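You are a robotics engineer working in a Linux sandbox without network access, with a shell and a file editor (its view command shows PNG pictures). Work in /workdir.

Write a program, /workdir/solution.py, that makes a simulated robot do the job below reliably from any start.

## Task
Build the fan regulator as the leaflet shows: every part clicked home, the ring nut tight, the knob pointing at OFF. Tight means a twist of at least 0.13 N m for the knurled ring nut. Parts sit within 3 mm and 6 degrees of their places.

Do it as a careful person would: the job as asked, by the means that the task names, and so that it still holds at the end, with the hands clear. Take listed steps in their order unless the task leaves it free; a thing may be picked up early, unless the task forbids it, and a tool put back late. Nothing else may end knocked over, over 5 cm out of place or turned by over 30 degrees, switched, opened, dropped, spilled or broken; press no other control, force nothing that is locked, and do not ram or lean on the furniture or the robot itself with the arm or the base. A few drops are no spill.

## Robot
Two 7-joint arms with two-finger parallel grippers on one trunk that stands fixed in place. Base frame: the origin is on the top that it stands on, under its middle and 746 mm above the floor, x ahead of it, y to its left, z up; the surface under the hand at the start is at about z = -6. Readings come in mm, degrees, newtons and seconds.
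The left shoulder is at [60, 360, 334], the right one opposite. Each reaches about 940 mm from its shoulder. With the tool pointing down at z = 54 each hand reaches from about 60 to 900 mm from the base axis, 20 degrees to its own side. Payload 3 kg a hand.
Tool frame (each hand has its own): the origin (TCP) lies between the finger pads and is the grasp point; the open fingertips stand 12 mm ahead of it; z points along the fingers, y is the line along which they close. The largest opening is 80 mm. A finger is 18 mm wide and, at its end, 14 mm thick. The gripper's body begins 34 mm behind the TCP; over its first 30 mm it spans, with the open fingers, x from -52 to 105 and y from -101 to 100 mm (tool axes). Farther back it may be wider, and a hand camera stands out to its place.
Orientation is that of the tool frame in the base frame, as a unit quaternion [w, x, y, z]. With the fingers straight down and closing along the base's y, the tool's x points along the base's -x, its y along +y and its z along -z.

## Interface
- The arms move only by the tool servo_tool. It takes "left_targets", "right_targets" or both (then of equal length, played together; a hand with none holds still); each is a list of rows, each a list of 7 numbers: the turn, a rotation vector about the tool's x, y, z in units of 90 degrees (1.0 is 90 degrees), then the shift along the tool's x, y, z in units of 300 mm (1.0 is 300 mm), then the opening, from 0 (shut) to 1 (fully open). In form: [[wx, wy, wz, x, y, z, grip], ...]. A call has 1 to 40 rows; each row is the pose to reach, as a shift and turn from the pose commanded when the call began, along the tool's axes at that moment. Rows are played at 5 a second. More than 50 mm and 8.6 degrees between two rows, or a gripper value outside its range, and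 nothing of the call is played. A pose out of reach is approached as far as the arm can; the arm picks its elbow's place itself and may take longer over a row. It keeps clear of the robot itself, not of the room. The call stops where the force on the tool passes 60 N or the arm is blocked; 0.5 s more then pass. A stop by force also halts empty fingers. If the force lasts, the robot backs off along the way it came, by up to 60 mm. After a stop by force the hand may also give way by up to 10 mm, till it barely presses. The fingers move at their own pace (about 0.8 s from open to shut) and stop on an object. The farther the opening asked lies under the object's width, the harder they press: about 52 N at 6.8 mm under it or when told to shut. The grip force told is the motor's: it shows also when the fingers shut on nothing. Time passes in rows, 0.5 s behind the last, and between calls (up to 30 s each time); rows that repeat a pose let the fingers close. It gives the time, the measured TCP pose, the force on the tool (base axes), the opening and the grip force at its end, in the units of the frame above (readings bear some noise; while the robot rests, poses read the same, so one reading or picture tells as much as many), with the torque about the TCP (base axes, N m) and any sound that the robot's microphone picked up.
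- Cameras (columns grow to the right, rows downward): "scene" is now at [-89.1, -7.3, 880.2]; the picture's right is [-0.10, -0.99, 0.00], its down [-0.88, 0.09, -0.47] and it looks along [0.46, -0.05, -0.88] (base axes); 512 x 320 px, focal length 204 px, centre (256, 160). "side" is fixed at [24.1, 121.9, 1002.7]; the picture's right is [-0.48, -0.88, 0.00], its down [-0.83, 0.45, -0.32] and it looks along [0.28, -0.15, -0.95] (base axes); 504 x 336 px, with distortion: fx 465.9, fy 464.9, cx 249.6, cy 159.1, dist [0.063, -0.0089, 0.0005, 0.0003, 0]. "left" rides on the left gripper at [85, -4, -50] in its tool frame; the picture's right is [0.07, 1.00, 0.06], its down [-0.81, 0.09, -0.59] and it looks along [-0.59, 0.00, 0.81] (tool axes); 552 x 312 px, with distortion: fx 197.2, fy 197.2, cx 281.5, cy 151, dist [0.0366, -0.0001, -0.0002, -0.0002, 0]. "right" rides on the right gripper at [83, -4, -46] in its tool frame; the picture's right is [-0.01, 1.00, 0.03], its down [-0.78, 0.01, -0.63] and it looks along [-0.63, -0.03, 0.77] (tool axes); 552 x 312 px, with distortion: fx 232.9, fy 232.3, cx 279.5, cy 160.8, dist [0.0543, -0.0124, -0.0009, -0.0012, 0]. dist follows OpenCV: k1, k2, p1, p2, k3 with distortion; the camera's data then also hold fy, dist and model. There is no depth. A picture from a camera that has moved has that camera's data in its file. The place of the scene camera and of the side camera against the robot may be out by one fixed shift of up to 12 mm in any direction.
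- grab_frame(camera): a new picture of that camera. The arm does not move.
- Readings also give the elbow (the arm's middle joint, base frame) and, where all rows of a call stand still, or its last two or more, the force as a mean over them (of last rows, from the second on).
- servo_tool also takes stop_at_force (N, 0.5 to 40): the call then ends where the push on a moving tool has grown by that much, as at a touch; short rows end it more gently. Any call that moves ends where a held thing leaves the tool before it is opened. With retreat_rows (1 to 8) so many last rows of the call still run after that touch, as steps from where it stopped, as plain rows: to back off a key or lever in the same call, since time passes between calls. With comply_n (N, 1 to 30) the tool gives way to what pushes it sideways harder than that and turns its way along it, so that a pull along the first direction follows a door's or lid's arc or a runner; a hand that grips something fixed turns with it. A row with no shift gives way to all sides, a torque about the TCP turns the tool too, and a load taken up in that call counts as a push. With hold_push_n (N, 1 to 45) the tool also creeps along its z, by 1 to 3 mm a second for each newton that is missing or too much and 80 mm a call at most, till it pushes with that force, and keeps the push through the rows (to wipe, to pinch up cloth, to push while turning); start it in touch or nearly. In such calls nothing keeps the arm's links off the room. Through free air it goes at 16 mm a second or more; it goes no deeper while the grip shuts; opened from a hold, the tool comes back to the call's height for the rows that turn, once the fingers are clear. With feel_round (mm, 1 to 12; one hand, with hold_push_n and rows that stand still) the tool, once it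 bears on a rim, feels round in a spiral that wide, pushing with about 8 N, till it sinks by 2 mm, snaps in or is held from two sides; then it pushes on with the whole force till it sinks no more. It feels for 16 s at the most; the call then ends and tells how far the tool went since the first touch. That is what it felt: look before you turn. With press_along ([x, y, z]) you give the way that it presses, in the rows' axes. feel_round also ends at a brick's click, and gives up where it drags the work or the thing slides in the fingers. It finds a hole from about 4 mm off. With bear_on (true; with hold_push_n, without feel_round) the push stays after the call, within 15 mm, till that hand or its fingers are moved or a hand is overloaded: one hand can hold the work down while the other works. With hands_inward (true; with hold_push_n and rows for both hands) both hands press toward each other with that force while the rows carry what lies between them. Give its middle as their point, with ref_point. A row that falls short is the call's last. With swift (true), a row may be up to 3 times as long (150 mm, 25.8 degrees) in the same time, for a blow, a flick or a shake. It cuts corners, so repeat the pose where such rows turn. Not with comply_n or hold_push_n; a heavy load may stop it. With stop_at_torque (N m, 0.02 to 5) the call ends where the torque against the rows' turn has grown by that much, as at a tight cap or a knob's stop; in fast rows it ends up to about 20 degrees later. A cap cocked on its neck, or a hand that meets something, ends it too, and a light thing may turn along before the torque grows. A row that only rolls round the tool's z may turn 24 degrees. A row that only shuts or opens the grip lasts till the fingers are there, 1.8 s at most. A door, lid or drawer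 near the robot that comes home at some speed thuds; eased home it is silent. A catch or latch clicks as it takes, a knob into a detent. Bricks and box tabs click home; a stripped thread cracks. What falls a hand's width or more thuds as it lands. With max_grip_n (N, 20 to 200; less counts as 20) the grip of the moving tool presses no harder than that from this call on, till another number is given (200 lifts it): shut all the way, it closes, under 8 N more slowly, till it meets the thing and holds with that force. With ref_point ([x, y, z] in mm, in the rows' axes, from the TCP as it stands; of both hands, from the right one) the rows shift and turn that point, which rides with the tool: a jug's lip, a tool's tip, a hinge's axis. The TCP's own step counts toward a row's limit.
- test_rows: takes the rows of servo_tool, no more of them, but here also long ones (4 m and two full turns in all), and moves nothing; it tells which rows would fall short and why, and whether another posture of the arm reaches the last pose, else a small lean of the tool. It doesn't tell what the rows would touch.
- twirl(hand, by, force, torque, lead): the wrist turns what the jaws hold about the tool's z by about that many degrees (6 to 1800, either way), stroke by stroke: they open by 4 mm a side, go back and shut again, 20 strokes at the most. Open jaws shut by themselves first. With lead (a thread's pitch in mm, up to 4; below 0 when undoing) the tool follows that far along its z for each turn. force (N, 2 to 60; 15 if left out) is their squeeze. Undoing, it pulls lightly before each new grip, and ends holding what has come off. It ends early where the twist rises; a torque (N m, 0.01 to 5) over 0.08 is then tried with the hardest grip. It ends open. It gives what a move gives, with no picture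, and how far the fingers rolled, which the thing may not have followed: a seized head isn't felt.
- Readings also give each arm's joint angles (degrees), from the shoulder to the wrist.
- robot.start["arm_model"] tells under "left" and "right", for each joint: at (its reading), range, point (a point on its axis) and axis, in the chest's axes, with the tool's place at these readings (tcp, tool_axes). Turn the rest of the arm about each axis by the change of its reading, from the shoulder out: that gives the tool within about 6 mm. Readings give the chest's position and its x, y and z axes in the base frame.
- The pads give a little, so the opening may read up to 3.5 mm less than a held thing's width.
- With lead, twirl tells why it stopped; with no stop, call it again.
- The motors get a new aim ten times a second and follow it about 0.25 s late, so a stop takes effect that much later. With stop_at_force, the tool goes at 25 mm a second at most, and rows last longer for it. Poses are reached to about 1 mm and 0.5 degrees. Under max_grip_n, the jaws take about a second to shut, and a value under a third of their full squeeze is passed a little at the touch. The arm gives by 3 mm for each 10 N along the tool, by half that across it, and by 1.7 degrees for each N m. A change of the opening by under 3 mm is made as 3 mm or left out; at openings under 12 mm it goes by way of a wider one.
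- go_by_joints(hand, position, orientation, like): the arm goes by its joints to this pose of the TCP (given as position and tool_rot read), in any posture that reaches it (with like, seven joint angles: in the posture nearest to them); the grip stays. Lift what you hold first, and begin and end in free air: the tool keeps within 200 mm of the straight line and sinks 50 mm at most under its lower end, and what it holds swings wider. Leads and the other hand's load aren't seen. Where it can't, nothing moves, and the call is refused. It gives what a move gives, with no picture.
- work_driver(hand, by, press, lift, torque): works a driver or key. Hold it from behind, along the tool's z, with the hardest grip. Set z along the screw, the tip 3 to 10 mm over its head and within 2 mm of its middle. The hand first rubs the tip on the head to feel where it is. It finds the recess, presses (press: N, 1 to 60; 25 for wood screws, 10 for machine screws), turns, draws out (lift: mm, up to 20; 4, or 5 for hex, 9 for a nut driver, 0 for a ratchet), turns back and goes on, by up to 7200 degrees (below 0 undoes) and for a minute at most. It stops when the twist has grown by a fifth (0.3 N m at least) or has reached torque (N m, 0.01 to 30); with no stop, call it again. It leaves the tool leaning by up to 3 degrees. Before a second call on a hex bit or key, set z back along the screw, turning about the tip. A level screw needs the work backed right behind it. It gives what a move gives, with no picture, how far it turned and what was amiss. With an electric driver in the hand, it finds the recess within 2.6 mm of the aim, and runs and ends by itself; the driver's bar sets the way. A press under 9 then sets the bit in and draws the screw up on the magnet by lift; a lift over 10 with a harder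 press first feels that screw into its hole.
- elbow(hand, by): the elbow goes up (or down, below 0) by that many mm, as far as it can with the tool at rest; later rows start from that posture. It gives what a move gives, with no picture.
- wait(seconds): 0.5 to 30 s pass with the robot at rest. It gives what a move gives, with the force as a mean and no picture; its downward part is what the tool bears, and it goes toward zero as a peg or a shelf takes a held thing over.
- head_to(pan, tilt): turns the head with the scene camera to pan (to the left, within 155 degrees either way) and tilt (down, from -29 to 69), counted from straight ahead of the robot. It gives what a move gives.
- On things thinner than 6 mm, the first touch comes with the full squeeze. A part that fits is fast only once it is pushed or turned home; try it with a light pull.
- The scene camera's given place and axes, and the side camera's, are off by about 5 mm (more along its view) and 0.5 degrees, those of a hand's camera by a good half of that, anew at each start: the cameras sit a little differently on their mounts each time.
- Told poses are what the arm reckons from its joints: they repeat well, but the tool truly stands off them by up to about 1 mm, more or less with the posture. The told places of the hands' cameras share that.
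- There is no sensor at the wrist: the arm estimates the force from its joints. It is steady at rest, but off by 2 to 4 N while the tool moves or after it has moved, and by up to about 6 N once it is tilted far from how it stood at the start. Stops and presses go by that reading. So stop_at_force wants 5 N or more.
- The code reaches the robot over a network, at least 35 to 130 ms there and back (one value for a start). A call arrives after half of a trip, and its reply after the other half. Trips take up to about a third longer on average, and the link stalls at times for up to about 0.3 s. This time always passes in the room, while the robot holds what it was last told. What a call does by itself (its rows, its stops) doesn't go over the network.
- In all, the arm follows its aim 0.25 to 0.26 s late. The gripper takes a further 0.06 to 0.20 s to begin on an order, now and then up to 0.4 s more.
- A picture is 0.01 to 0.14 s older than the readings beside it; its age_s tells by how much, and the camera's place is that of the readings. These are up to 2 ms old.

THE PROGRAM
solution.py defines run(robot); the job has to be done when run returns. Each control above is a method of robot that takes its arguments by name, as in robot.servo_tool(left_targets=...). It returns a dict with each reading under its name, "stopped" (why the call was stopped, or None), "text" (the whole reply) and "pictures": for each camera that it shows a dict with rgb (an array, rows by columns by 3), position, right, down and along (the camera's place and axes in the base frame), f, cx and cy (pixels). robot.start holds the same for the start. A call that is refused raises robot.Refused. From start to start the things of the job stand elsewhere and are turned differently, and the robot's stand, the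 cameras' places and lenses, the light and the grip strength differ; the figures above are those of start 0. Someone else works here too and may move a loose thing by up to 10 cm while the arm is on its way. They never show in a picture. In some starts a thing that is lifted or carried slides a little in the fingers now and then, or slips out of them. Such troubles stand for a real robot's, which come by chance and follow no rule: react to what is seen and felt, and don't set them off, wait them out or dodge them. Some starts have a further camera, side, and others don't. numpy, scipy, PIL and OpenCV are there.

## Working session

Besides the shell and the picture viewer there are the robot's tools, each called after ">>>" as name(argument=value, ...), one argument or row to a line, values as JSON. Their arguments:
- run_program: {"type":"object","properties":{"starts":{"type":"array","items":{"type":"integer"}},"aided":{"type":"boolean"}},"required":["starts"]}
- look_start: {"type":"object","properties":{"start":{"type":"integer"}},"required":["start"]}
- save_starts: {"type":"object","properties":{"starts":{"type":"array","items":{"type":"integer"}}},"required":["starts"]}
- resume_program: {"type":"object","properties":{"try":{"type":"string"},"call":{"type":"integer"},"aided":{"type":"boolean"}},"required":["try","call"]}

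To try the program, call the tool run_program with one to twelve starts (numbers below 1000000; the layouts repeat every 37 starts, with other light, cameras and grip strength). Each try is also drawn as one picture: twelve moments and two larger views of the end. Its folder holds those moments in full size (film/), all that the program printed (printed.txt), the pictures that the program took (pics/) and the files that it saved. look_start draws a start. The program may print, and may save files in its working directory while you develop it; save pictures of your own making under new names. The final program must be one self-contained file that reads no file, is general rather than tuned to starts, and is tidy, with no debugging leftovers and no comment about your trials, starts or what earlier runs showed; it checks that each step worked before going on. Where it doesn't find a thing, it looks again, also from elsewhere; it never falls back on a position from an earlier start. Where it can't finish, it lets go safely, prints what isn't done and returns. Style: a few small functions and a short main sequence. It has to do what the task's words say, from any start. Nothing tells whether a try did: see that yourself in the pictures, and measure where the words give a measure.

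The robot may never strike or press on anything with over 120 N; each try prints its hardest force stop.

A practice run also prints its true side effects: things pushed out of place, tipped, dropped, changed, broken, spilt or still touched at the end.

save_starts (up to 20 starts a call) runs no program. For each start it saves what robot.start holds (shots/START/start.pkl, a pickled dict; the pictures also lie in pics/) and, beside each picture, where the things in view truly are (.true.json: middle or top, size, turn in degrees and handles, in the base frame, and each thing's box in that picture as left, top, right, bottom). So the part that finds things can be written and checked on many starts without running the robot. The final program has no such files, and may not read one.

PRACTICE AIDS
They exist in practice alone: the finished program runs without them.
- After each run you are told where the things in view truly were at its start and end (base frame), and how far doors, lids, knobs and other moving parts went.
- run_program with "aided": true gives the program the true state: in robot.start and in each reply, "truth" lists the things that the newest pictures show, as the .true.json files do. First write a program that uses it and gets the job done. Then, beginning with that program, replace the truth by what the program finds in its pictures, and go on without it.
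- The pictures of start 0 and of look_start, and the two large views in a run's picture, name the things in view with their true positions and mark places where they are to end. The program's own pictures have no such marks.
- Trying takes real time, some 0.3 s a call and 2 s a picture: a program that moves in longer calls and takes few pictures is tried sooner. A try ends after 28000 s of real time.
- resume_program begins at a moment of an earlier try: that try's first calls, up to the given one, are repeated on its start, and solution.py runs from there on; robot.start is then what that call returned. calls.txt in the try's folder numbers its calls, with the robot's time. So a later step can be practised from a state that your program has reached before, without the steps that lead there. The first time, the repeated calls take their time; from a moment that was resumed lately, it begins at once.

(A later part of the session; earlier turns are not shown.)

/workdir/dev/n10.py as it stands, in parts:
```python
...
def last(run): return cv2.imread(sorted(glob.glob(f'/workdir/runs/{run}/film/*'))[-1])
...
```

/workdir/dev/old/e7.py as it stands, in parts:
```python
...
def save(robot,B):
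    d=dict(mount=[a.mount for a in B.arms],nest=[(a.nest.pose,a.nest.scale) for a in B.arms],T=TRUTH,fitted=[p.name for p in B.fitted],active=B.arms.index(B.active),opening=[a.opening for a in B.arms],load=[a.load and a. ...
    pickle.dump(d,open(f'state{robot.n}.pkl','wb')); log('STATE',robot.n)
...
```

```bash
cd /workdir && sed -n 1130,1749p solution.py
```

```text
                for way, tilt in ([(x, 0), (-x, 0)] if abs(z[2]) > 0.7 else zip((-z, z), TILT_RANGE))):
            yield strain, there.pose


def seats(bench, part, grasp, arm):
    """Efforts and poses in which this grasp can seat the part. The nut goes on with the wrist straight."""
    seat = bench.seated(part).pose
    if part is NUT:
        seat = seat @ turn((bearing(seat[:3, 3] - arm.shoulder) - bearing(-(seat @ inv(grasp.held))[:3, 0])) * Z)
    others = bench.obstacles(without=part)[:-len(bench.built())]
    for spin in part.ways_round:
        strain = effort(arm, seat @ spin @ inv(grasp.held), grasp.width + 8, others)
        yield (10 if part is NUT else 3) * strain, seat @ spin


def reluctance(bench, arm, pose):
    """What it costs to change arms, and to come in a way that was tried on this part before."""
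    if any(move.arm is arm and are_near(move.grasp.pose, pose, 2, 4) for move in bench.out_of_reach):
        return np.inf
    tried = [move.grasp.pose for move in bench.tried + bench.out_of_reach
             if move.arm is arm and are_near(move.grasp.pose, pose, 25, 181)]
    return 0.5 * (arm is not bench.active) + sum(
        are_near(old, pose, 15, 12) + 0.7 * (angle_between(old[:3, 2], pose[:3, 2]) < 8) for old in tried)


def best_move(bench, part, grasps):
    """The best of the grasps' ways to bring the part a step nearer to its seat, or None."""
    choice, least, served, obstacles = None, np.inf, set(), bench.obstacles()
    for grasp, arm in itertools.product(sorted(grasps(part, bench.loose[part]), key=lambda g: g.cost), bench.arms):
        kind = arm, grasp.pose[:3, :3].tobytes(), grasp.tilt, grasp.final
        if kind in served or grasp.cost > least:
            continue
        cost = grasp.cost + effort(arm, grasp.pose, grasp.opening, obstacles)
        cost += reluctance(bench, arm, grasp.pose) if cost < least else 0
        if cost < least:
            served.add(kind)
            for strain, target in itertools.islice((seats if grasp.final else set_downs)(bench, part, grasp, arm), 2):
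                if cost + strain < least:
                    choice, least = Move(arm, grasp, target), cost + strain
    return choice


def drags(bench, part):
    """Ways to drag the part into the open: room to spare, arm, pose with the shut fingertips on the part, shift."""
    def room(points):
        return min(other.distance(points).min() for other in bench.standing(part))

    thing, others = bench.loose[part], bench.obstacles(without=part)
    rim = thing.outer(part.shape.edges[::3, :3]) + 2 * Z
    ways = [way for way in ring(circle(90), 0)
            if is_clear(np.vstack([rim + k * way / 4 for k in (1, 2, 3, 4)]), others, 0)]
    ways = sorted(ways, key=lambda way: -room(rim + way) - 0.02 * way @ np.mean(ways, 0))
    top = np.r_[thing.outer(part.middle)[:2], thing.outer(part.shape.corners[0])[:, 2].max()]
    for way, arm, yaw, tilt in itertools.product(ways[:1], bench.arms, range(0, 360, 10), (20, 35, 48, 56)):
        pose = hand_pose(top, yaw, tilt) @ shift(9, 0, -12)
        strain = max(effort(arm, there, 0, others) for there in (pose, shift(way) @ pose))
        if strain < np.inf:
            yield min(room(hand_points(arm, pose, 0)), 30) - 10 * strain, arm, pose, way


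# ---------------------------------------------------------------- the bench

class Bench:
    """What is known of the things on the table. One arm works at a time, by its own measure of the nest."""

    def __init__(self, robot):
        self.sounds = []  # What was heard since work on the present part began.
        self.arms = [Arm(robot, side, self.sounds) for side in ("right", "left")]
        self.active, self.leaflet, self.stand = self.arms[0], None, Thing(STAND, np.eye(4))
        self.nests, self.middles = {}, {}  # For each arm: where the base is, and where it was at first.
        self.loose, self.handled, self.fitted, self.walls = {}, set(), [], []
        self.survey_offsets = itertools.cycle(np.array([(0, 0, 0), (25, 60, 25), (10, -60, 50)]))
        self.tried, self.out_of_reach = [], []  # Moves made with the present part, and that an arm couldn't follow.
        self.doubts = []  # Parts and places where a close look didn't find them.

    @property
    def nest(self):
        return self.nests[self.active]

    @property
    def clicked(self):
        return self.sounds.count("snap") > self.sounds.count("pop")

    def seated(self, part):
        return Thing(part.shape, self.nest.frame(part.seat), self.nest.scale)

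    def built(self):
        return [self.nest] + [self.seated(part) for part in self.fitted]

    def lying(self, without=None):
        return [thing for part, thing in self.loose.items() if part is not without]

    def screens(self, part=None):
        """The things that may hide a part."""
        return [self.nest.like(MAT), *self.built(), *self.lying(part)]

    def standing(self, without=None):
        """Everything that stands on the table or the mat."""
        return [self.nest.like(RESTS), self.stand, self.leaflet.like(LEAFLET_ROOM), *self.lying(without), *self.built()]

    def obstacles(self, without=None):
        return [self.nest.like(TABLE), self.nest.like(MAT), *self.walls, *self.standing(without)]

    def floor(self, points):
        """The height of the table, the mat or what is built on it, under each point."""
        heights = height_map(self.nest, tuple(self.fitted))
        cells = np.clip(np.round(self.nest.inner(points)[..., :2] + 600).astype(int), 0, 1199)
        return self.nest.position[2] + self.nest.scale * heights[cells[..., 1], cells[..., 0]]

    def ceiling(self, point):
        """The height above which the hand and its load pass over everything near the point."""
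        near = [thing for thing in self.built() + self.lying() if norm((thing.position - point)[:2]) < 65]
        return max(thing.corners()[:, 2].max() for thing in [self.nest.like(HEADROOM), *near]) + 11

    def above(self, arm, pose):
        """Whence the hand comes down to the pose: from straight above, but aslant close to an arm's foot."""
        out = min(((pose[:3, 3] - other.shoulder) * [1, 1, 0] for other in self.arms), key=norm)
        up = self.ceiling(pose[:3, 3]) - swept_points(arm, pose)[:, 2].min()
        return shift(up * Z + max(150 - norm(out), 0) * unit(out)) @ pose

    def airspace(self):
        return [self.nest.like(HEADROOM), *self.obstacles()] if self.leaflet else []

    def use(self, arm):
        if arm is not self.active or abs(arm.joints[2]) > 60:
            park(self, self.active)
        self.active = arm

    def go(self, arm, pose, onward=()):
        self.use(arm)
        return travel(self, arm, pose, onward)

    def go_above(self, arm, pose, opening):
        """Takes the hand to above the pose, if it can go down to it from there."""
        arm.opening = opening
        return self.go(arm, self.above(arm, pose), [pose])

    def sights(self, views):
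        clutter = [self.leaflet, self.stand, self.stand.like(PLATES), *self.built()]
        return [Sight(view, self.nests[view.arm], clutter) for view in views]


@functools.lru_cache(maxsize=1)
def height_map(nest, fitted):
    """Heights over the nest's frame, a cell to the millimetre."""
    solids = [MAT.corners[0] * [0.997, 0.992, 1], *RESTS.corners, *NEST.corners]
    solids += [part.shape.corners[0] + part.seat for part in fitted]
    heights = np.full((1200, 1200), -12.0)
    for corners in sorted(solids, key=lambda corners: corners[-1, 2]):
        cv2.fillConvexPoly(heights, np.round(corners[:len(corners) // 2, :2] + 600).astype(np.int32), corners[-1, 2])
    return heights


def survey(bench):
    """Pictures of the whole table from both hands; each survey takes them from other places."""
    views, offset = [], next(bench.survey_offsets)
    for arm in sorted(bench.arms, key=lambda arm: arm is not bench.active):
        arm.opening = 80
        for x, y, tilt in [(390, 370, 20), (285, 370, 42), (245, 120, 35), (390, 120, 20)]:
            if bench.go(arm, hand_pose(offset + [x, 40 + y * arm.sign, 290], 0, tilt) @ shift(-arm.mount[:3, 3])):
                views.append(arm.look())
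    if not views:
        raise Failed("no hand got to look at the table")
    return views


def calibrate(bench, arm, views):
    """Measures the nest, the kit's scale and how the arm's camera truly sits on its hand."""
    bench.use(arm)
    nest, views = bench.nest, [view for view in views if view.arm is arm]
    for side in (1, -1):
        for yaw in (60, -90):
            heading = bearing(nest.position - arm.shoulder) + side * arm.sign * yaw
            if bench.go(arm, hand_pose(nest.position, heading, 35) @ shift(-88 * Z)):
                views.append(arm.look())
        views += look_around(bench, [arm], nest.outer(12 * Z), 4)
        arm.mount = arm.told_mount
        found, quality = fit(nest, views, [5, 5, 5, 0, 0, 2, 0.03, 5, 3, 5, 0.4, 0.4, 0.4], (16, 8, 5, 3, 2, 1.5, 1.5))
        if quality > 0.42:
            bench.nests[arm], bench.middles[arm] = found, found.position
            return balance_colours(arm, views, found)
    raise Failed("the regulator's base was not found")


def measure_bench(bench, views):
    """Finds the mat and the leaflet in the views, then measures the nest from close by."""
    mat, mat_quality = find_mat(views)
    leaflet, leaflet_quality = find_leaflet(views, mat.like(NEST))
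    if min(mat_quality, leaflet_quality) < 0.2:
        raise Failed("the kit's mat and leaflet were not found")
    bench.nests, bench.leaflet = dict.fromkeys(bench.arms, mat.like(NEST)), leaflet
    bench.walls = [Thing(WALLS, mat.pose)]
    for arm in sorted(bench.arms, key=lambda arm: arm is not bench.active):
        calibrate(bench, arm, views)
    bench.leaflet, _ = find_leaflet(views, bench.nest)


def take_stock(bench, views):
    """Notes roughly where each loose part lies, the large ones first so that they aren't taken for small ones."""
    sights, bench.loose = bench.sights(views), {}
    for part in sorted(set(PARTS) - set(bench.fitted), key=lambda part: -part.size.prod()):
        thing = search(part, sights, bench)
        if thing:
            bench.loose[part] = thing


def find_kit(bench):
    """Finds the nest and the parts round it, looking again from elsewhere if need be."""
    for _ in range(4):
        try:
            views = survey(bench)
            measure_bench(bench, views)
            return take_stock(bench, views)
        except Failed as failure:
            print(f"Looking again: {failure}.")
    raise Failed("the kit was not found")


# ---------------------------------------------------------------- picking up and setting down

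def least_quality(bench, part, thing, sights):
    """How well the thing's edges must fit for it to count as the part; better where it could be something else."""
    place, screens = thing.outer(part.middle), bench.screens(part)
    least = max(0.36 - 0.04 * sum(doubted is part for doubted, _ in bench.doubts), 0.2)
    if agreement(part, thing, sights, screens) < -0.2:
        return np.inf
    if part is TERMINAL and bench.nest.distance(place) < 20:  # It has the board's colour.
        return 0.5
    if part is NUT:  # From some sides, but not from all, a lead's plug looks like the nut on its edge.
        least = 0.38 if min(agreement(part, thing, [sight], screens) for sight in sights) > 0.28 else 0.53
    return min(least + np.clip(bench.nest.like(MAT).distance(place) - 90, 0, 30) / 120, 0.58)


def recognise(bench, part, views, place):
    """Measures the part near the place and notes it there if it fits well enough; tells whether it does."""
    sights = bench.sights(views)
    thing, quality = measure(part, sights, bench, place)
    if not thing or quality < least_quality(bench, part, thing, sights):
        return False
    if part is NUT and thing.pose[2, 2] < 0:
        thing = thing.at(thing.frame(2 * part.middle) @ FLIPS[1])
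    rim = thing.outer(part.shape.edges[:, :3])
    gap = (rim[:, 2] - bench.floor(rim)).min()
    bench.loose[part] = thing.at(shift(-gap * Z) @ thing.pose) if abs(gap) < 2.5 else thing
    return True


def locate(bench, part):
    """Measures the part from close by, with the arm that is likely to take it; again if it lay off the aim."""
    for _ in range(2):
        place, rough = bench.loose[part].outer(part.middle), best_move(bench, part, easy_grasps)
        bench.use(rough.arm if rough else bench.active)
        if not recognise(bench, part, look_around(bench, bench.arms, place), place):
            bench.doubts.append((part, place))
            raise Failed(f"the {part.name} is not where it seemed to be")
        if norm(bench.loose[part].outer(part.middle) - place) < 20:
            break


def look_again(bench, part):
    """Looks for a part that was lost: in its seat if it may have dropped there, then all over the table."""
    seat = bench.seated(part).outer(part.middle)
    views = look_around(bench, [bench.active], seat)
    follow_nest(bench, views)
    if not (part in bench.handled and recognise(bench, part, views, seat)):
        take_stock(bench, views + survey(bench))
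    if part not in bench.loose:
        raise Failed(f"the {part.name} is not in sight")


def lower(arm, pose, tolerance):
    """Moves straight to the pose and stops at a touch, which may come early by the tolerance."""
    if not arm.move(pose, 8, stop_at_force=8) and arm.is_at(pose, 4, 4):
        arm.settle(pose)
    if not arm.is_at(pose, tolerance, 4):
        raise Failed("the hand met something on its way down")


def rise(bench, arm):
    """Lifts the hand clear of everything near it; tells what stopped it, if anything did."""
    return arm.move(raised(bench.above(arm, arm.pose), arm.position[2]), 15)


def check_grip(arm, grasp):
    if not -4.5 < arm.width - grasp.width < (2 if grasp.final else 12):
        raise Failed(f"the hand holds {arm.width:.0f} mm instead of {grasp.width:.0f} mm")


def reach_for(bench, part):
    """Brings a hand over the part for the best move that its arm can follow; gives that move, or None."""
    bench.out_of_reach.clear()
    for _ in range(15):
        move = best_move(bench, part, easy_grasps) or best_move(bench, part, awkward_grasps)
        if not move or bench.go_above(move.arm, move.grasp.pose, move.grasp.opening):
            return move
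        bench.out_of_reach.append(move)
    return None


def drag(bench, part):
    """Draws a part that the jaws can't get round into the open."""
    for _, arm, pose, way in sorted(drags(bench, part), key=lambda option: -option[0])[:15]:
        if bench.go_above(arm, pose, 0):
            lower(arm, shift(5 * Z) @ pose, 6)
            arm.move(shift(-15 * Z) @ pose, 2.5, stop_at_force=6)
            arm.move(shift(-1.5 * Z) @ arm.pose)
            arm.move(shift(way) @ arm.pose, 5, stop_at_force=20)
            bench.loose[part] = bench.loose[part].at(shift(way) @ bench.loose[part].pose)
            rise(bench, arm)
            return
    raise Failed(f"no way to take the {part.name} was found")


def pick_up(bench, part, arm, grasp):
    lower(arm, grasp.pose, 3)
    arm.set_opening(0)
    bench.handled.add(part)
    held = inv(arm.pose) @ grasp.pose @ grasp.held
    arm.load = bench.loose[part].at(placed(grasp.held, [held[0, 3], grasp.held[1, 3], held[2, 3]]))
    check_grip(arm, grasp)


def let_go(bench, arm):
    arm.set_opening(arm.width + 9)
    arm.load = None
    rise(bench, arm)


def carry(bench, arm, poses):
    """Lifts the load and takes it to above the first of the hand's poses that it can reach; gives that pose."""
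    if rise(bench, arm):
        raise Failed("the part did not come up with the hand")
    for pose in itertools.islice(poses, 12):
        if bench.go_above(arm, pose, arm.opening):
            return pose
    raise Failed("the part can't be carried there")


def put_down(bench, part, arm, poses):
    """Sets the held part down with the hand at one of these poses; again and more firmly if it clings to a pad."""
    pose, load = carry(bench, arm, poses), arm.load
    for depth in (0, 3, 3, 3):
        lower(arm, shift(-depth * Z) @ pose, 14)
        bench.loose[part] = load.at(arm.pose @ load.pose)
        let_go(bench, arm)
        arm.set_opening(0)
        if arm.width < 3:
            break
    arm.set_opening(80)


def stage(bench, part, move):
    """Sets the held part down in the open, turned as the move has it."""
    targets = itertools.chain([move.target], (pose for _, pose in set_downs(bench, part, move.grasp, move.arm)))
    put_down(bench, part, move.arm, (target @ inv(move.arm.load.pose) for target in targets))


def recover(bench, part, move):
    """Empties the hand after a mishap: the part goes back where it lay, or else down where it is."""
    arm = bench.active
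    try:
        arm.set_opening(arm.opening)
        if arm.load and arm.width > 3 and not bench.clicked and not arm.is_at(move.grasp.pose, 5, 181):
            put_down(bench, part, arm, [move.grasp.pose])
    except Failed:
        arm.move(shift((bench.floor(arm.position) - arm.position[2]) * Z) @ arm.pose, 8, stop_at_force=8)
    if arm.load:
        let_go(bench, arm)
    rise(bench, arm)


# ---------------------------------------------------------------- seating

# Where a part is offered, from the middle of its seat outward, till it goes in.
OFFERS = np.vstack([np.zeros((2, 2)), circle(2.2)[[0, 6, 2, 8, 4, 10]], np.zeros(2), circle(4.4)])


def refit(thing, views, slack, others=()):
    """The thing fitted where it should be, or farther off if it fits clearly better there; and how well."""
    near, far = (fit(thing, views, slack, (*first, 3, 2, 1.5, 1.5), others) for first in [(), (14, 7)])
    return far if far[1] > near[1] + 0.1 else near


def follow_load(arm, part, view):
    """Measures how far the part has slid down in the fingers."""
    in_hand = copy.copy(view)
    in_hand.tool = np.eye(4)
    slack = [0.3, 0.1, 3, 0.3, 3, 4] if part is KNOB else [0.1, 0.1, 3, 0.2, 0.3, 0.2]
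    load, quality = refit(arm.load, [in_hand], slack)
    if quality < 0.3:
        raise Failed(f"the {part.name} has slipped")
    if not (part.in_pocket and are_near(load.pose, arm.load.pose, 1.9, 5)):  # Less is felt better than seen.
        arm.load = load


def follow_nest(bench, views, least=0.0):
    """Corrects the nest's place by the largest part on it, if that has moved by at least so much."""
    if not views:
        return
    hosts = [bench.seated(part) for part in (COVER, BOARD) if part in bench.fitted] + [bench.nest]
    host, load = hosts[0], bench.active.load
    others = [thing for thing in bench.built() if thing.corners()[:, 2].max() > host.corners()[:, 2].max()]
    others += [load.at(views[0].tool @ load.pose)] if load else []
    found, quality = refit(host, views, [3, 3, 1, 0, 0, 1], others)
    found = placed(found.pose, [*found.position[:2], host.position[2]])
    if quality > (0.45 if len(views) > 1 else 0.6) and not are_near(found, host.pose, least, least):
        bench.nests = {arm: nest.at(found @ inv(host.pose) @ nest.pose) for arm, nest in bench.nests.items()}


def insert(bench, part, move):
    """Lowers the part into its seat, or the nut to just over its thread.

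    Where the part lands on the rim, it is lifted and offered a little aside.
    """
    def hand(*offset):
        return bench.nest.pose @ shift(*offset) @ seat @ inv(arm.load.pose)

    arm, seat, height, rim = move.arm, inv(bench.nest.pose) @ move.target, part.lead, 3.8
    carry(bench, arm, [hand(0, 0, 0)])
    check_grip(arm, move.grasp)
    view = arm.look()
    follow_load(arm, part, view)
    follow_nest(bench, [view], least=1.5)
    for x, y in OFFERS:
        lower(arm, hand(x, y, height), 4)
        arm.move(hand(x, y, 13.5 if part is NUT else -8), 2.5, stop_at_force=6)
        check_grip(arm, move.grasp)
        height = arm.position[2] - hand(0, 0, 0)[2, 3]
        if bench.clicked or height < (16.5 if part is NUT else rim - 1.5):
            return
        arm.move(shift(3 * Z) @ arm.pose)
        if height < 13:  # Higher up it has met a neighbour.
            rim = np.clip(height, rim, 7)
        height += 2.5
    raise Failed(f"the {part.name} does not go into its seat")


def press(bench, part):
    """Pushes down till the part clicks or the push is firm, then eases off. The arm gives 0.3 mm a newton."""
    arm, firm = bench.active, 20 if part is DIAL else 54
    for _ in range(16):
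        step = min(0.3 * (firm + 4 - arm.force[2]), 2.5)
        if bench.clicked or arm.force[2] > firm or arm.move(shift(-step * Z) @ arm.pose, 1.5):
            break
    for _ in range(4):
        if arm.force[2] > 7:
            arm.move(shift(0.3 * (arm.force[2] - 3) * Z) @ arm.pose, 2)


def press_with_fingertips(bench, part):
    """Presses on the part's top: on the switch's shaft with one finger, on the board and the cover from beside it."""
    arm, top = bench.active, bench.seated(part).outer([0, 5, part.shape.high[2]] if part is SWITCH else 2 * part.middle)
    arm.opening = 0 if part.small else 34
    poses = [hand_pose(top, bearing(bench.nest.pose[:3, 0]) + yaw) for yaw in (0, 180)]
    pose = carry(bench, arm, sorted(poses, key=arm.strain))
    lower(arm, shift(20 * Z) @ pose, 3)
    arm.move(pose, 2.5, stop_at_force=6)
    press(bench, part)
    rise(bench, arm)


def mend(bench):
    """After something was heard to pop loose, presses on each fitted part that can still be reached."""
    hidden = {COVER: set(PARTS[:PARTS.index(COVER)]) - {SWITCH}, DIAL: {COVER}, NUT: {NUT}, KNOB: {SWITCH}}
    missing = bench.sounds.count("pop") - bench.sounds.count("snap") + (bench.fitted[-1] not in (DIAL, NUT))
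    for part in bench.fitted:
        if not any(part in hidden.get(other, ()) for other in bench.fitted):
            bench.sounds.clear()
            press_with_fingertips(bench, part)
            missing -= bench.clicked
    if missing > 0:
        print("A part popped loose and was not heard to click home again.")


def wind_back(arm, pose):
    """Opens the jaws and turns them round the nut to the pose, clear of the dial."""
    arm.set_opening(NUT.size[0] + 8)
    start = raised(arm.pose, pose[2, 3] + 2)
    arm.play([start, *arm.sweep(start, placed(pose, start[:3, 3]))])
    arm.raise_elbow()
    lower(arm, pose, 5)


def holds_twist(arm, pose, lead):
    """Twists the nut with about twice the torque asked for; tells whether it withstands that."""
    wind_back(arm, pose)
    reply = arm.call("twirl", hand=arm.side, by=80, force=30, torque=0.25, lead=lead)
    if "come off" in str(reply["stopped"]):
        arm.sounds.append("pop")
    return "torque asked for" in str(reply["stopped"])


def screw_on(bench, arm):
    """Lets the nut settle on its thread, runs it down and tightens it; tells whether it is tight.

    So as not to pull the switch out, the hand grips lightly, bears down and turns about the middle of the base's play.
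    """
    def hand(roll, height):
        return hand_pose([*axis[:2], max(height, lowest)], bearing(axis - arm.shoulder) - 45 * arm.sign - roll)

    play = bench.middles[arm] - bench.nest.position
    axis = bench.nest.position + np.clip(play, -1.5, 1.5) * (norm(play[:2]) < 2.8)
    lowest = (bench.seated(NUT).pose @ inv(arm.load.pose))[2, 3] + 0.8
    height, lead = min(arm.position[2], lowest + 8), 1.5 * arm.load.scale
    wind_back(arm, hand(-15, height))
    arm.set_opening(0, most_squeeze=20)  # A grip across the others draws the base to the hand's axis.
    for _ in range(20):
        wind_back(arm, hand(-105, height))
        arm.set_opening(0, most_squeeze=20)
        height -= lead * 210 / 360
        arm.play([shift(-1.5 * Z) @ pose for pose in [arm.pose, *arm.sweep(arm.pose, hand(105, height))]])
        if height < lowest and all(holds_twist(arm, hand(0, lowest), lead) for _ in range(2)):
            return True
    return False


def inspect(bench, part):
    """Measures the nest and the part on it from several sides; gives the part's pose against its seat."""
    views = look_around(bench, [bench.active], bench.seated(part).outer(2 * part.middle))
    if not views:
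        raise Failed(f"the {part.name} can't be seen")
    if part not in (BOARD, COVER):
        follow_nest(bench, views)
    found, quality = refit(bench.loose[part], views, [1, 1, 3, 2, 2, 5], bench.built())
    if part is KNOB:
        found, quality = refined(part, found, views, bench.built())
    bench.loose[part] = found
    return views, quality


def sits_right(bench, part):
    """Whether the part was measured in its seat and pointing the right way."""
    off = inv(bench.seated(part).pose) @ bench.loose[part].pose
    yaw = 0 if part is NUT else min(abs(bearing((off @ spin)[:3, 0])) for spin in part.ways_round)
    return norm(off[:3, 3]) < 2.5 and angle_between(off[:3, 2], Z) < 3.5 and yaw < 3


def confirm(bench, part, fast):
    """Looks whether the part is in its seat, presses it home if it isn't fast yet, and notes it as fitted."""
    views, quality = inspect(bench, part)
    seated = quality > 0.3 and sits_right(bench, part) or bench.clicked and part not in (DIAL, NUT, KNOB)
    if seated and not fast and part is not NUT:
        press_with_fingertips(bench, part)
        fast = "snap" in bench.sounds
    if seated and fast:
        del bench.loose[part]
        bench.fitted.append(part)
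        if part in (BOARD, COVER):
            follow_nest(bench, views)
        if "pop" in bench.sounds:
            mend(bench)


def mount(bench, part, move):
    """Seats the held part and makes it fast. A nut or knob that is on the shaft already is only turned."""
    arm = move.arm
    if part.round and norm(bench.nest.inner(bench.loose[part].position)[:2]) < 3:
        arm.play(arm.sweep(arm.pose, placed(move.target @ inv(arm.load.pose), arm.position)))
    else:
        insert(bench, part, move)
    if part is NUT:
        fast = screw_on(bench, arm)
    else:
        press(bench, part)
        fast = bench.clicked or part is DIAL
    bench.loose[part] = bench.seated(part)
    let_go(bench, arm)
    confirm(bench, part, fast)


# ---------------------------------------------------------------- the job

STEPS = 20  # How often a part may be taken up, to stand it up, to seat it or after a mishap.


def advance(bench, part):
    """Finds the part and takes it one step nearer to its seat."""
    move, lost = None, part not in bench.loose
    try:
        if lost:
            look_again(bench, part)
        locate(bench, part)
        if lost and part not in (DIAL, NUT) and sits_right(bench, part):
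            confirm(bench, part, bench.clicked)
        elif move := reach_for(bench, part):
            bench.tried.append(move)
            pick_up(bench, part, move.arm, move.grasp)
            (mount if move.grasp.final else stage)(bench, part, move)
        else:
            drag(bench, part)
    except Failed as failure:
        print(f"Looking again: {failure}.")
        recover(bench, part, move)
        bench.loose.pop(part, None)


def build(bench):
    for arm in bench.arms:
        lifted = raised(arm.pose, 320)
        arm.play(through(arm.pose, [lifted, shift(min(540 - lifted[0, 3], 0) * X) @ lifted]))
        park(bench, arm)
    find_kit(bench)
    for part in PARTS:
        bench.sounds.clear()
        bench.tried.clear()
        for _ in range(STEPS):
            if part not in bench.fitted:
                advance(bench, part)
        if part not in bench.fitted:
            raise Failed(f"the {part.name} could not be fitted")


def run(robot):
    bench = Bench(robot)
    try:
        build(bench)
    except Failed as failure:
        print(f"Stopped: {failure}. Not fitted:", ", ".join(part.name for part in PARTS if part not in bench.fitted))
    with contextlib.suppress(Failed):
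        park(bench, bench.active)
```

```bash
cd /workdir/dev; cat ev.sh; ./ev.sh 074 2>&1 | head -80; for d in ../runs/074_*; do echo $d; cat $d/printed.txt; done; ls ../runs/074_start3000; head -5 ../runs/074_start3000/calls.txt
```

```text
#!/bin/bash
for d in /workdir/runs/$1*; do echo "== $(basename $d)"; grep -v stroke $d/log.txt | grep -E "stopped|PARK BY|DRAG|FINGERTIPS|pop|thud|crack|GAVE|NOT FITTED|FAILED|Trace|CLINGS|missed|refused" | sed 's/\.0\([],]\)/\1/g; s/  */ /g; s/; the commanded pose[a-z ]*//; s/\[ /[/g' | cut -c1-170 | head -${2:-14}; done
== 074_start3000
grep: /workdir/runs/074_start3000/log.txt: No such file or directory
== 074_start3001
grep: /workdir/runs/074_start3001/log.txt: No such file or directory
== 074_start3002
grep: /workdir/runs/074_start3002/log.txt: No such file or directory
== 074_start3003
grep: /workdir/runs/074_start3003/log.txt: No such file or directory
== 074_start3004
grep: /workdir/runs/074_start3004/log.txt: No such file or directory
== 074_start3005
grep: /workdir/runs/074_start3005/log.txt: No such file or directory
== 074_start3006
grep: /workdir/runs/074_start3006/log.txt: No such file or directory
== 074_start3007
grep: /workdir/runs/074_start3007/log.txt: No such file or directory
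== 074_start3008
grep: /workdir/runs/074_start3008/log.txt: No such file or directory
== 074_start3009
grep: /workdir/runs/074_start3009/log.txt: No such file or directory
== 074_start3010
grep: /workdir/runs/074_start3010/log.txt: No such file or directory
== 074_start3011
grep: /workdir/runs/074_start3011/log.txt: No such file or directory
../runs/074_start3000
Looking again: the terminal block is not where it seemed to be.
Looking again: the ring nut is not where it seemed to be.
../runs/074_start3001
../runs/074_start3002
Looking again: the hand met something on its way down.
../runs/074_start3003
../runs/074_start3004
Looking again: the robot refused a call (it found no way there; nothing moved).
../runs/074_start3005
Looking again: the part can't be carried there.
Looking again: the part slipped out.
../runs/074_start3006
../runs/074_start3007
../runs/074_start3008
Looking again: the part did not come up with the hand.
../runs/074_start3009
Looking again: the part slipped out.
Looking again: the part slipped out.
../runs/074_start3010
../runs/074_start3011
calls.txt
film
film.png
pics
printed.txt
solution.py
1 1.1 s servo_tool
2 1.2 s test_rows
3 4.6 s servo_tool
4 6.1 s servo_tool
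5 6.1 s test_rows
```

View /workdir/runs/074_start3009/film.png

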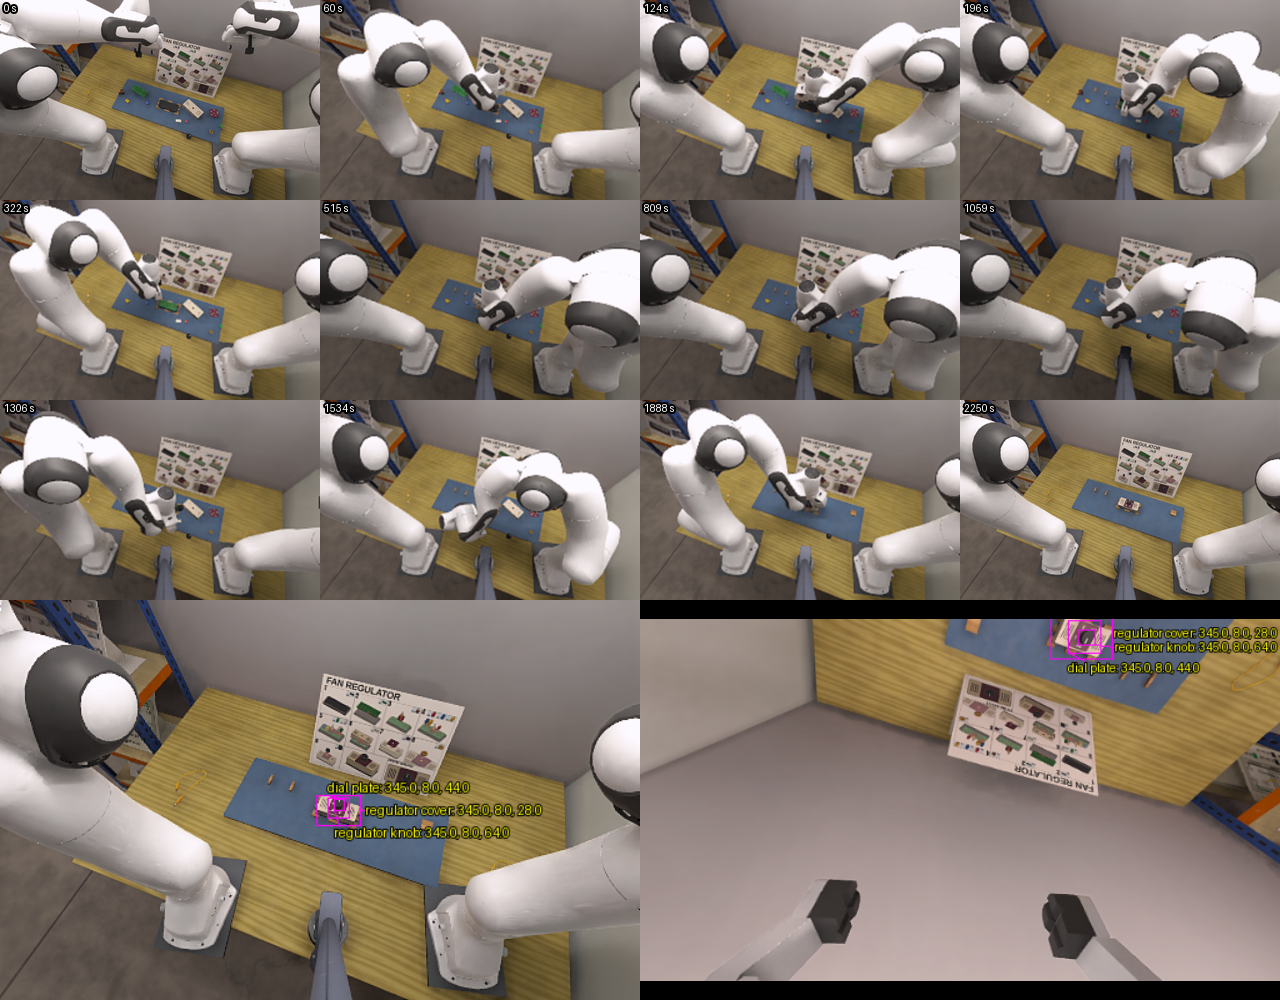

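```bash
cd /workdir/dev; cat dbg.py; cat mkd.sh; cat lg.sh sp.sh; for d in ../runs/07[123]_*; do n=$(grep -c "pop" $d/log.txt); echo -n "$(basename $d):$n "; done
```

```text
import pickle,time,traceback,os
np.set_printoptions(suppress=True,linewidth=200,precision=2)
LOG=[]; TAG=['']; TRUTH={}
_logf=open('log.txt','w')
def log(*a): print(*a,file=_logf,flush=True)
def _look(arm):
    r=arm.robot.grab_frame(camera=arm.side); p=dict(r['pictures'][arm.side])
    if r.get('heard'): log('HEARD IN LOOK',r['heard'])
    v=View(p,camera_pose(p)@inv(arm.told_mount),arm); v.index=len(LOG); v.truth=r.get('truth')
    TRUTH.update({t['name']:t for t in v.truth or []})
    LOG.append(dict(tag=TAG[0],side=arm.side,pic=p,tool=v.tool,width=arm.width,told=arm.told_mount,mount=arm.mount,truth=r.get('truth'),q=arm.joints,t=arm.reply['t']))
    return v
Arm.look=_look
def dump(): pickle.dump(LOG,open('shots.pkl','wb'))
TNAME={'cover':'regulator cover','ring nut':'knurled ring nut','knob':'regulator knob'}
def tru(part): return TRUTH.get(TNAME.get(part.name,part.name))
def brief(t): return t and [t[k] for k in ('centre','yaw','tilt','foot_top_z')]
def versus(part,thing):
    t=tru(part)
    if not thing: return 'none'
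    c=thing.outer(part.shape.high[2]/2*Z); tilt=angle_between(thing.pose[:3,2],Z)
    if not t: return '@%s tilt %.0f'%(c.round(1),tilt)
    return 'err %s tilt %.0f/%d'%((c-t['centre']).round(1),tilt,t['tilt'])+(' yaw %.0f'%wrap(bearing(thing.pose[:3,0])-t['yaw']) if tilt<10 else '')
class Spy:
    def __init__(s,robot): s._r=robot; s.start=robot.start; s.Refused=robot.Refused; s.n=0; s.f=open('spy.txt','w')
    def __getattr__(s,name):
        def call(**kw):
            s.n+=1; r=getattr(s._r,name)(**kw)
            side=kw.get('hand') or ('left' if 'left_targets' in kw else 'right')
            if name not in ('grab_frame','test_rows'):
                extra={k:v for k,v in r.items() if not k.startswith(('left','right','chest','head')) and k not in ('text','pictures','truth','t','stopped')}
                print(s.n,'t%.0f'%r['t'],name,side[0],{k:(len(v) if 'targets' in k else v) for k,v in kw.items() if k!='hand'},*[r[side+k] for k in ('_position','_contact_force','_moment','_width','_grip_force')],np.round(r[side+'_joint angles']).astype(int).tolist(),r['stopped'] or '',extra or '',file=s.f,flush=True)
            return r
        return call
KEEP_GOING=False
run2=globals().get('run')
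def run(robot):
    TRUTH.update({t['name']:t for t in robot.start.get('truth') or []}); t0=time.time()
    spy=Spy(robot)
    if 'right' not in robot.start['pictures']: spy.start={**robot.start,'pictures':{s:robot.grab_frame(camera=s)['pictures'][s] for s in ('left','right')}}
    try: run2(spy)
    except Exception: log(traceback.format_exc()); print('EXC')
    finally: dump(); log('real %.0f cpu %.0f pics %d'%(time.time()-t0,time.process_time(),len(LOG)))
#!/bin/bash
cd /workdir/dev; cat a_core.py b_fit.py c_kit.py d_move.py e_see.py f_plan.py g_bench.py h_work.py dbg.py > /workdir/solution.py; python undef.py /workdir/solution.py
#!/bin/bash
cat /workdir/runs/$1*/log.txt | grep -v -E "^True|options" | sed 's/\.0\([],]\)/\1/g; s/  */ /g; s/; the commanded pose[a-z ]*//; s/\[ /[/g' | cut -c1-${2:-260}
#!/bin/bash
awk -v a=$2 -v b=$3 '$1>=a && $1<=b' /workdir/runs/$1/spy.txt | sed "s/  */ /g; s/\[ /[/g; s/servo_tool //; s/'[a-z]*_targets': //; s/, /,/g" | cut -c1-${4:-230}
071_start2004:0 071_start2006:0 071_start2008:15 071_start2010:0 071_start2011:0 071_start2012:0 071_start2013:0 071_start2014:0 071_start2015:11 071_start2016:8 071_start2039:0 071_start2076:0 072_start2012:0 072_start2013:0 072_start2015:0 072_start2017:0 072_start2018:0 072_start2019:0 072_start2020:10 072_start2021:0 072_start2022:0 072_start2023:13 072_start2024:13 072_start2025:0 073_start2026:0 073_start2027:12 073_start2028:0 073_start2029:0 073_start2030:13 073_start2031:0 073_start2032:0 073_start2033:15 073_start2034:0 073_start2035:0 073_start2036:0 073_start2037:0 
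```

```bash
cd /workdir/dev; cat > /tmp/last.py <<'E'
import glob,sys,numpy as np
from PIL import Image, ImageDraw
ims=[]
for d in sorted(glob.glob('/workdir/runs/%s_*'%sys.argv[1])):
    f=sorted(glob.glob(d+'/pics/*.png'))
    f=sorted(f,key=lambda s:int(s.split('/')[-1].split('_')[0]))
    im=Image.open(f[-1]).convert('RGB')
    w,h=im.size
    im=im.crop((w//2-110,h//2-90,w//2+110,h//2+75)).resize((440,330),Image.LANCZOS)
    ImageDraw.Draw(im).text((4,4),d[-9:]+' '+f[-1].split('/')[-1],fill=(255,255,0))
    ims.append(im)
W=Image.new('RGB',(440*4,330*3))
for i,im in enumerate(ims): W.paste(im,(440*(i%4),330*(i//4)))
W.save('/tmp/last.png')
E
python3 /tmp/last.py 074
```

```text
(no output)
```

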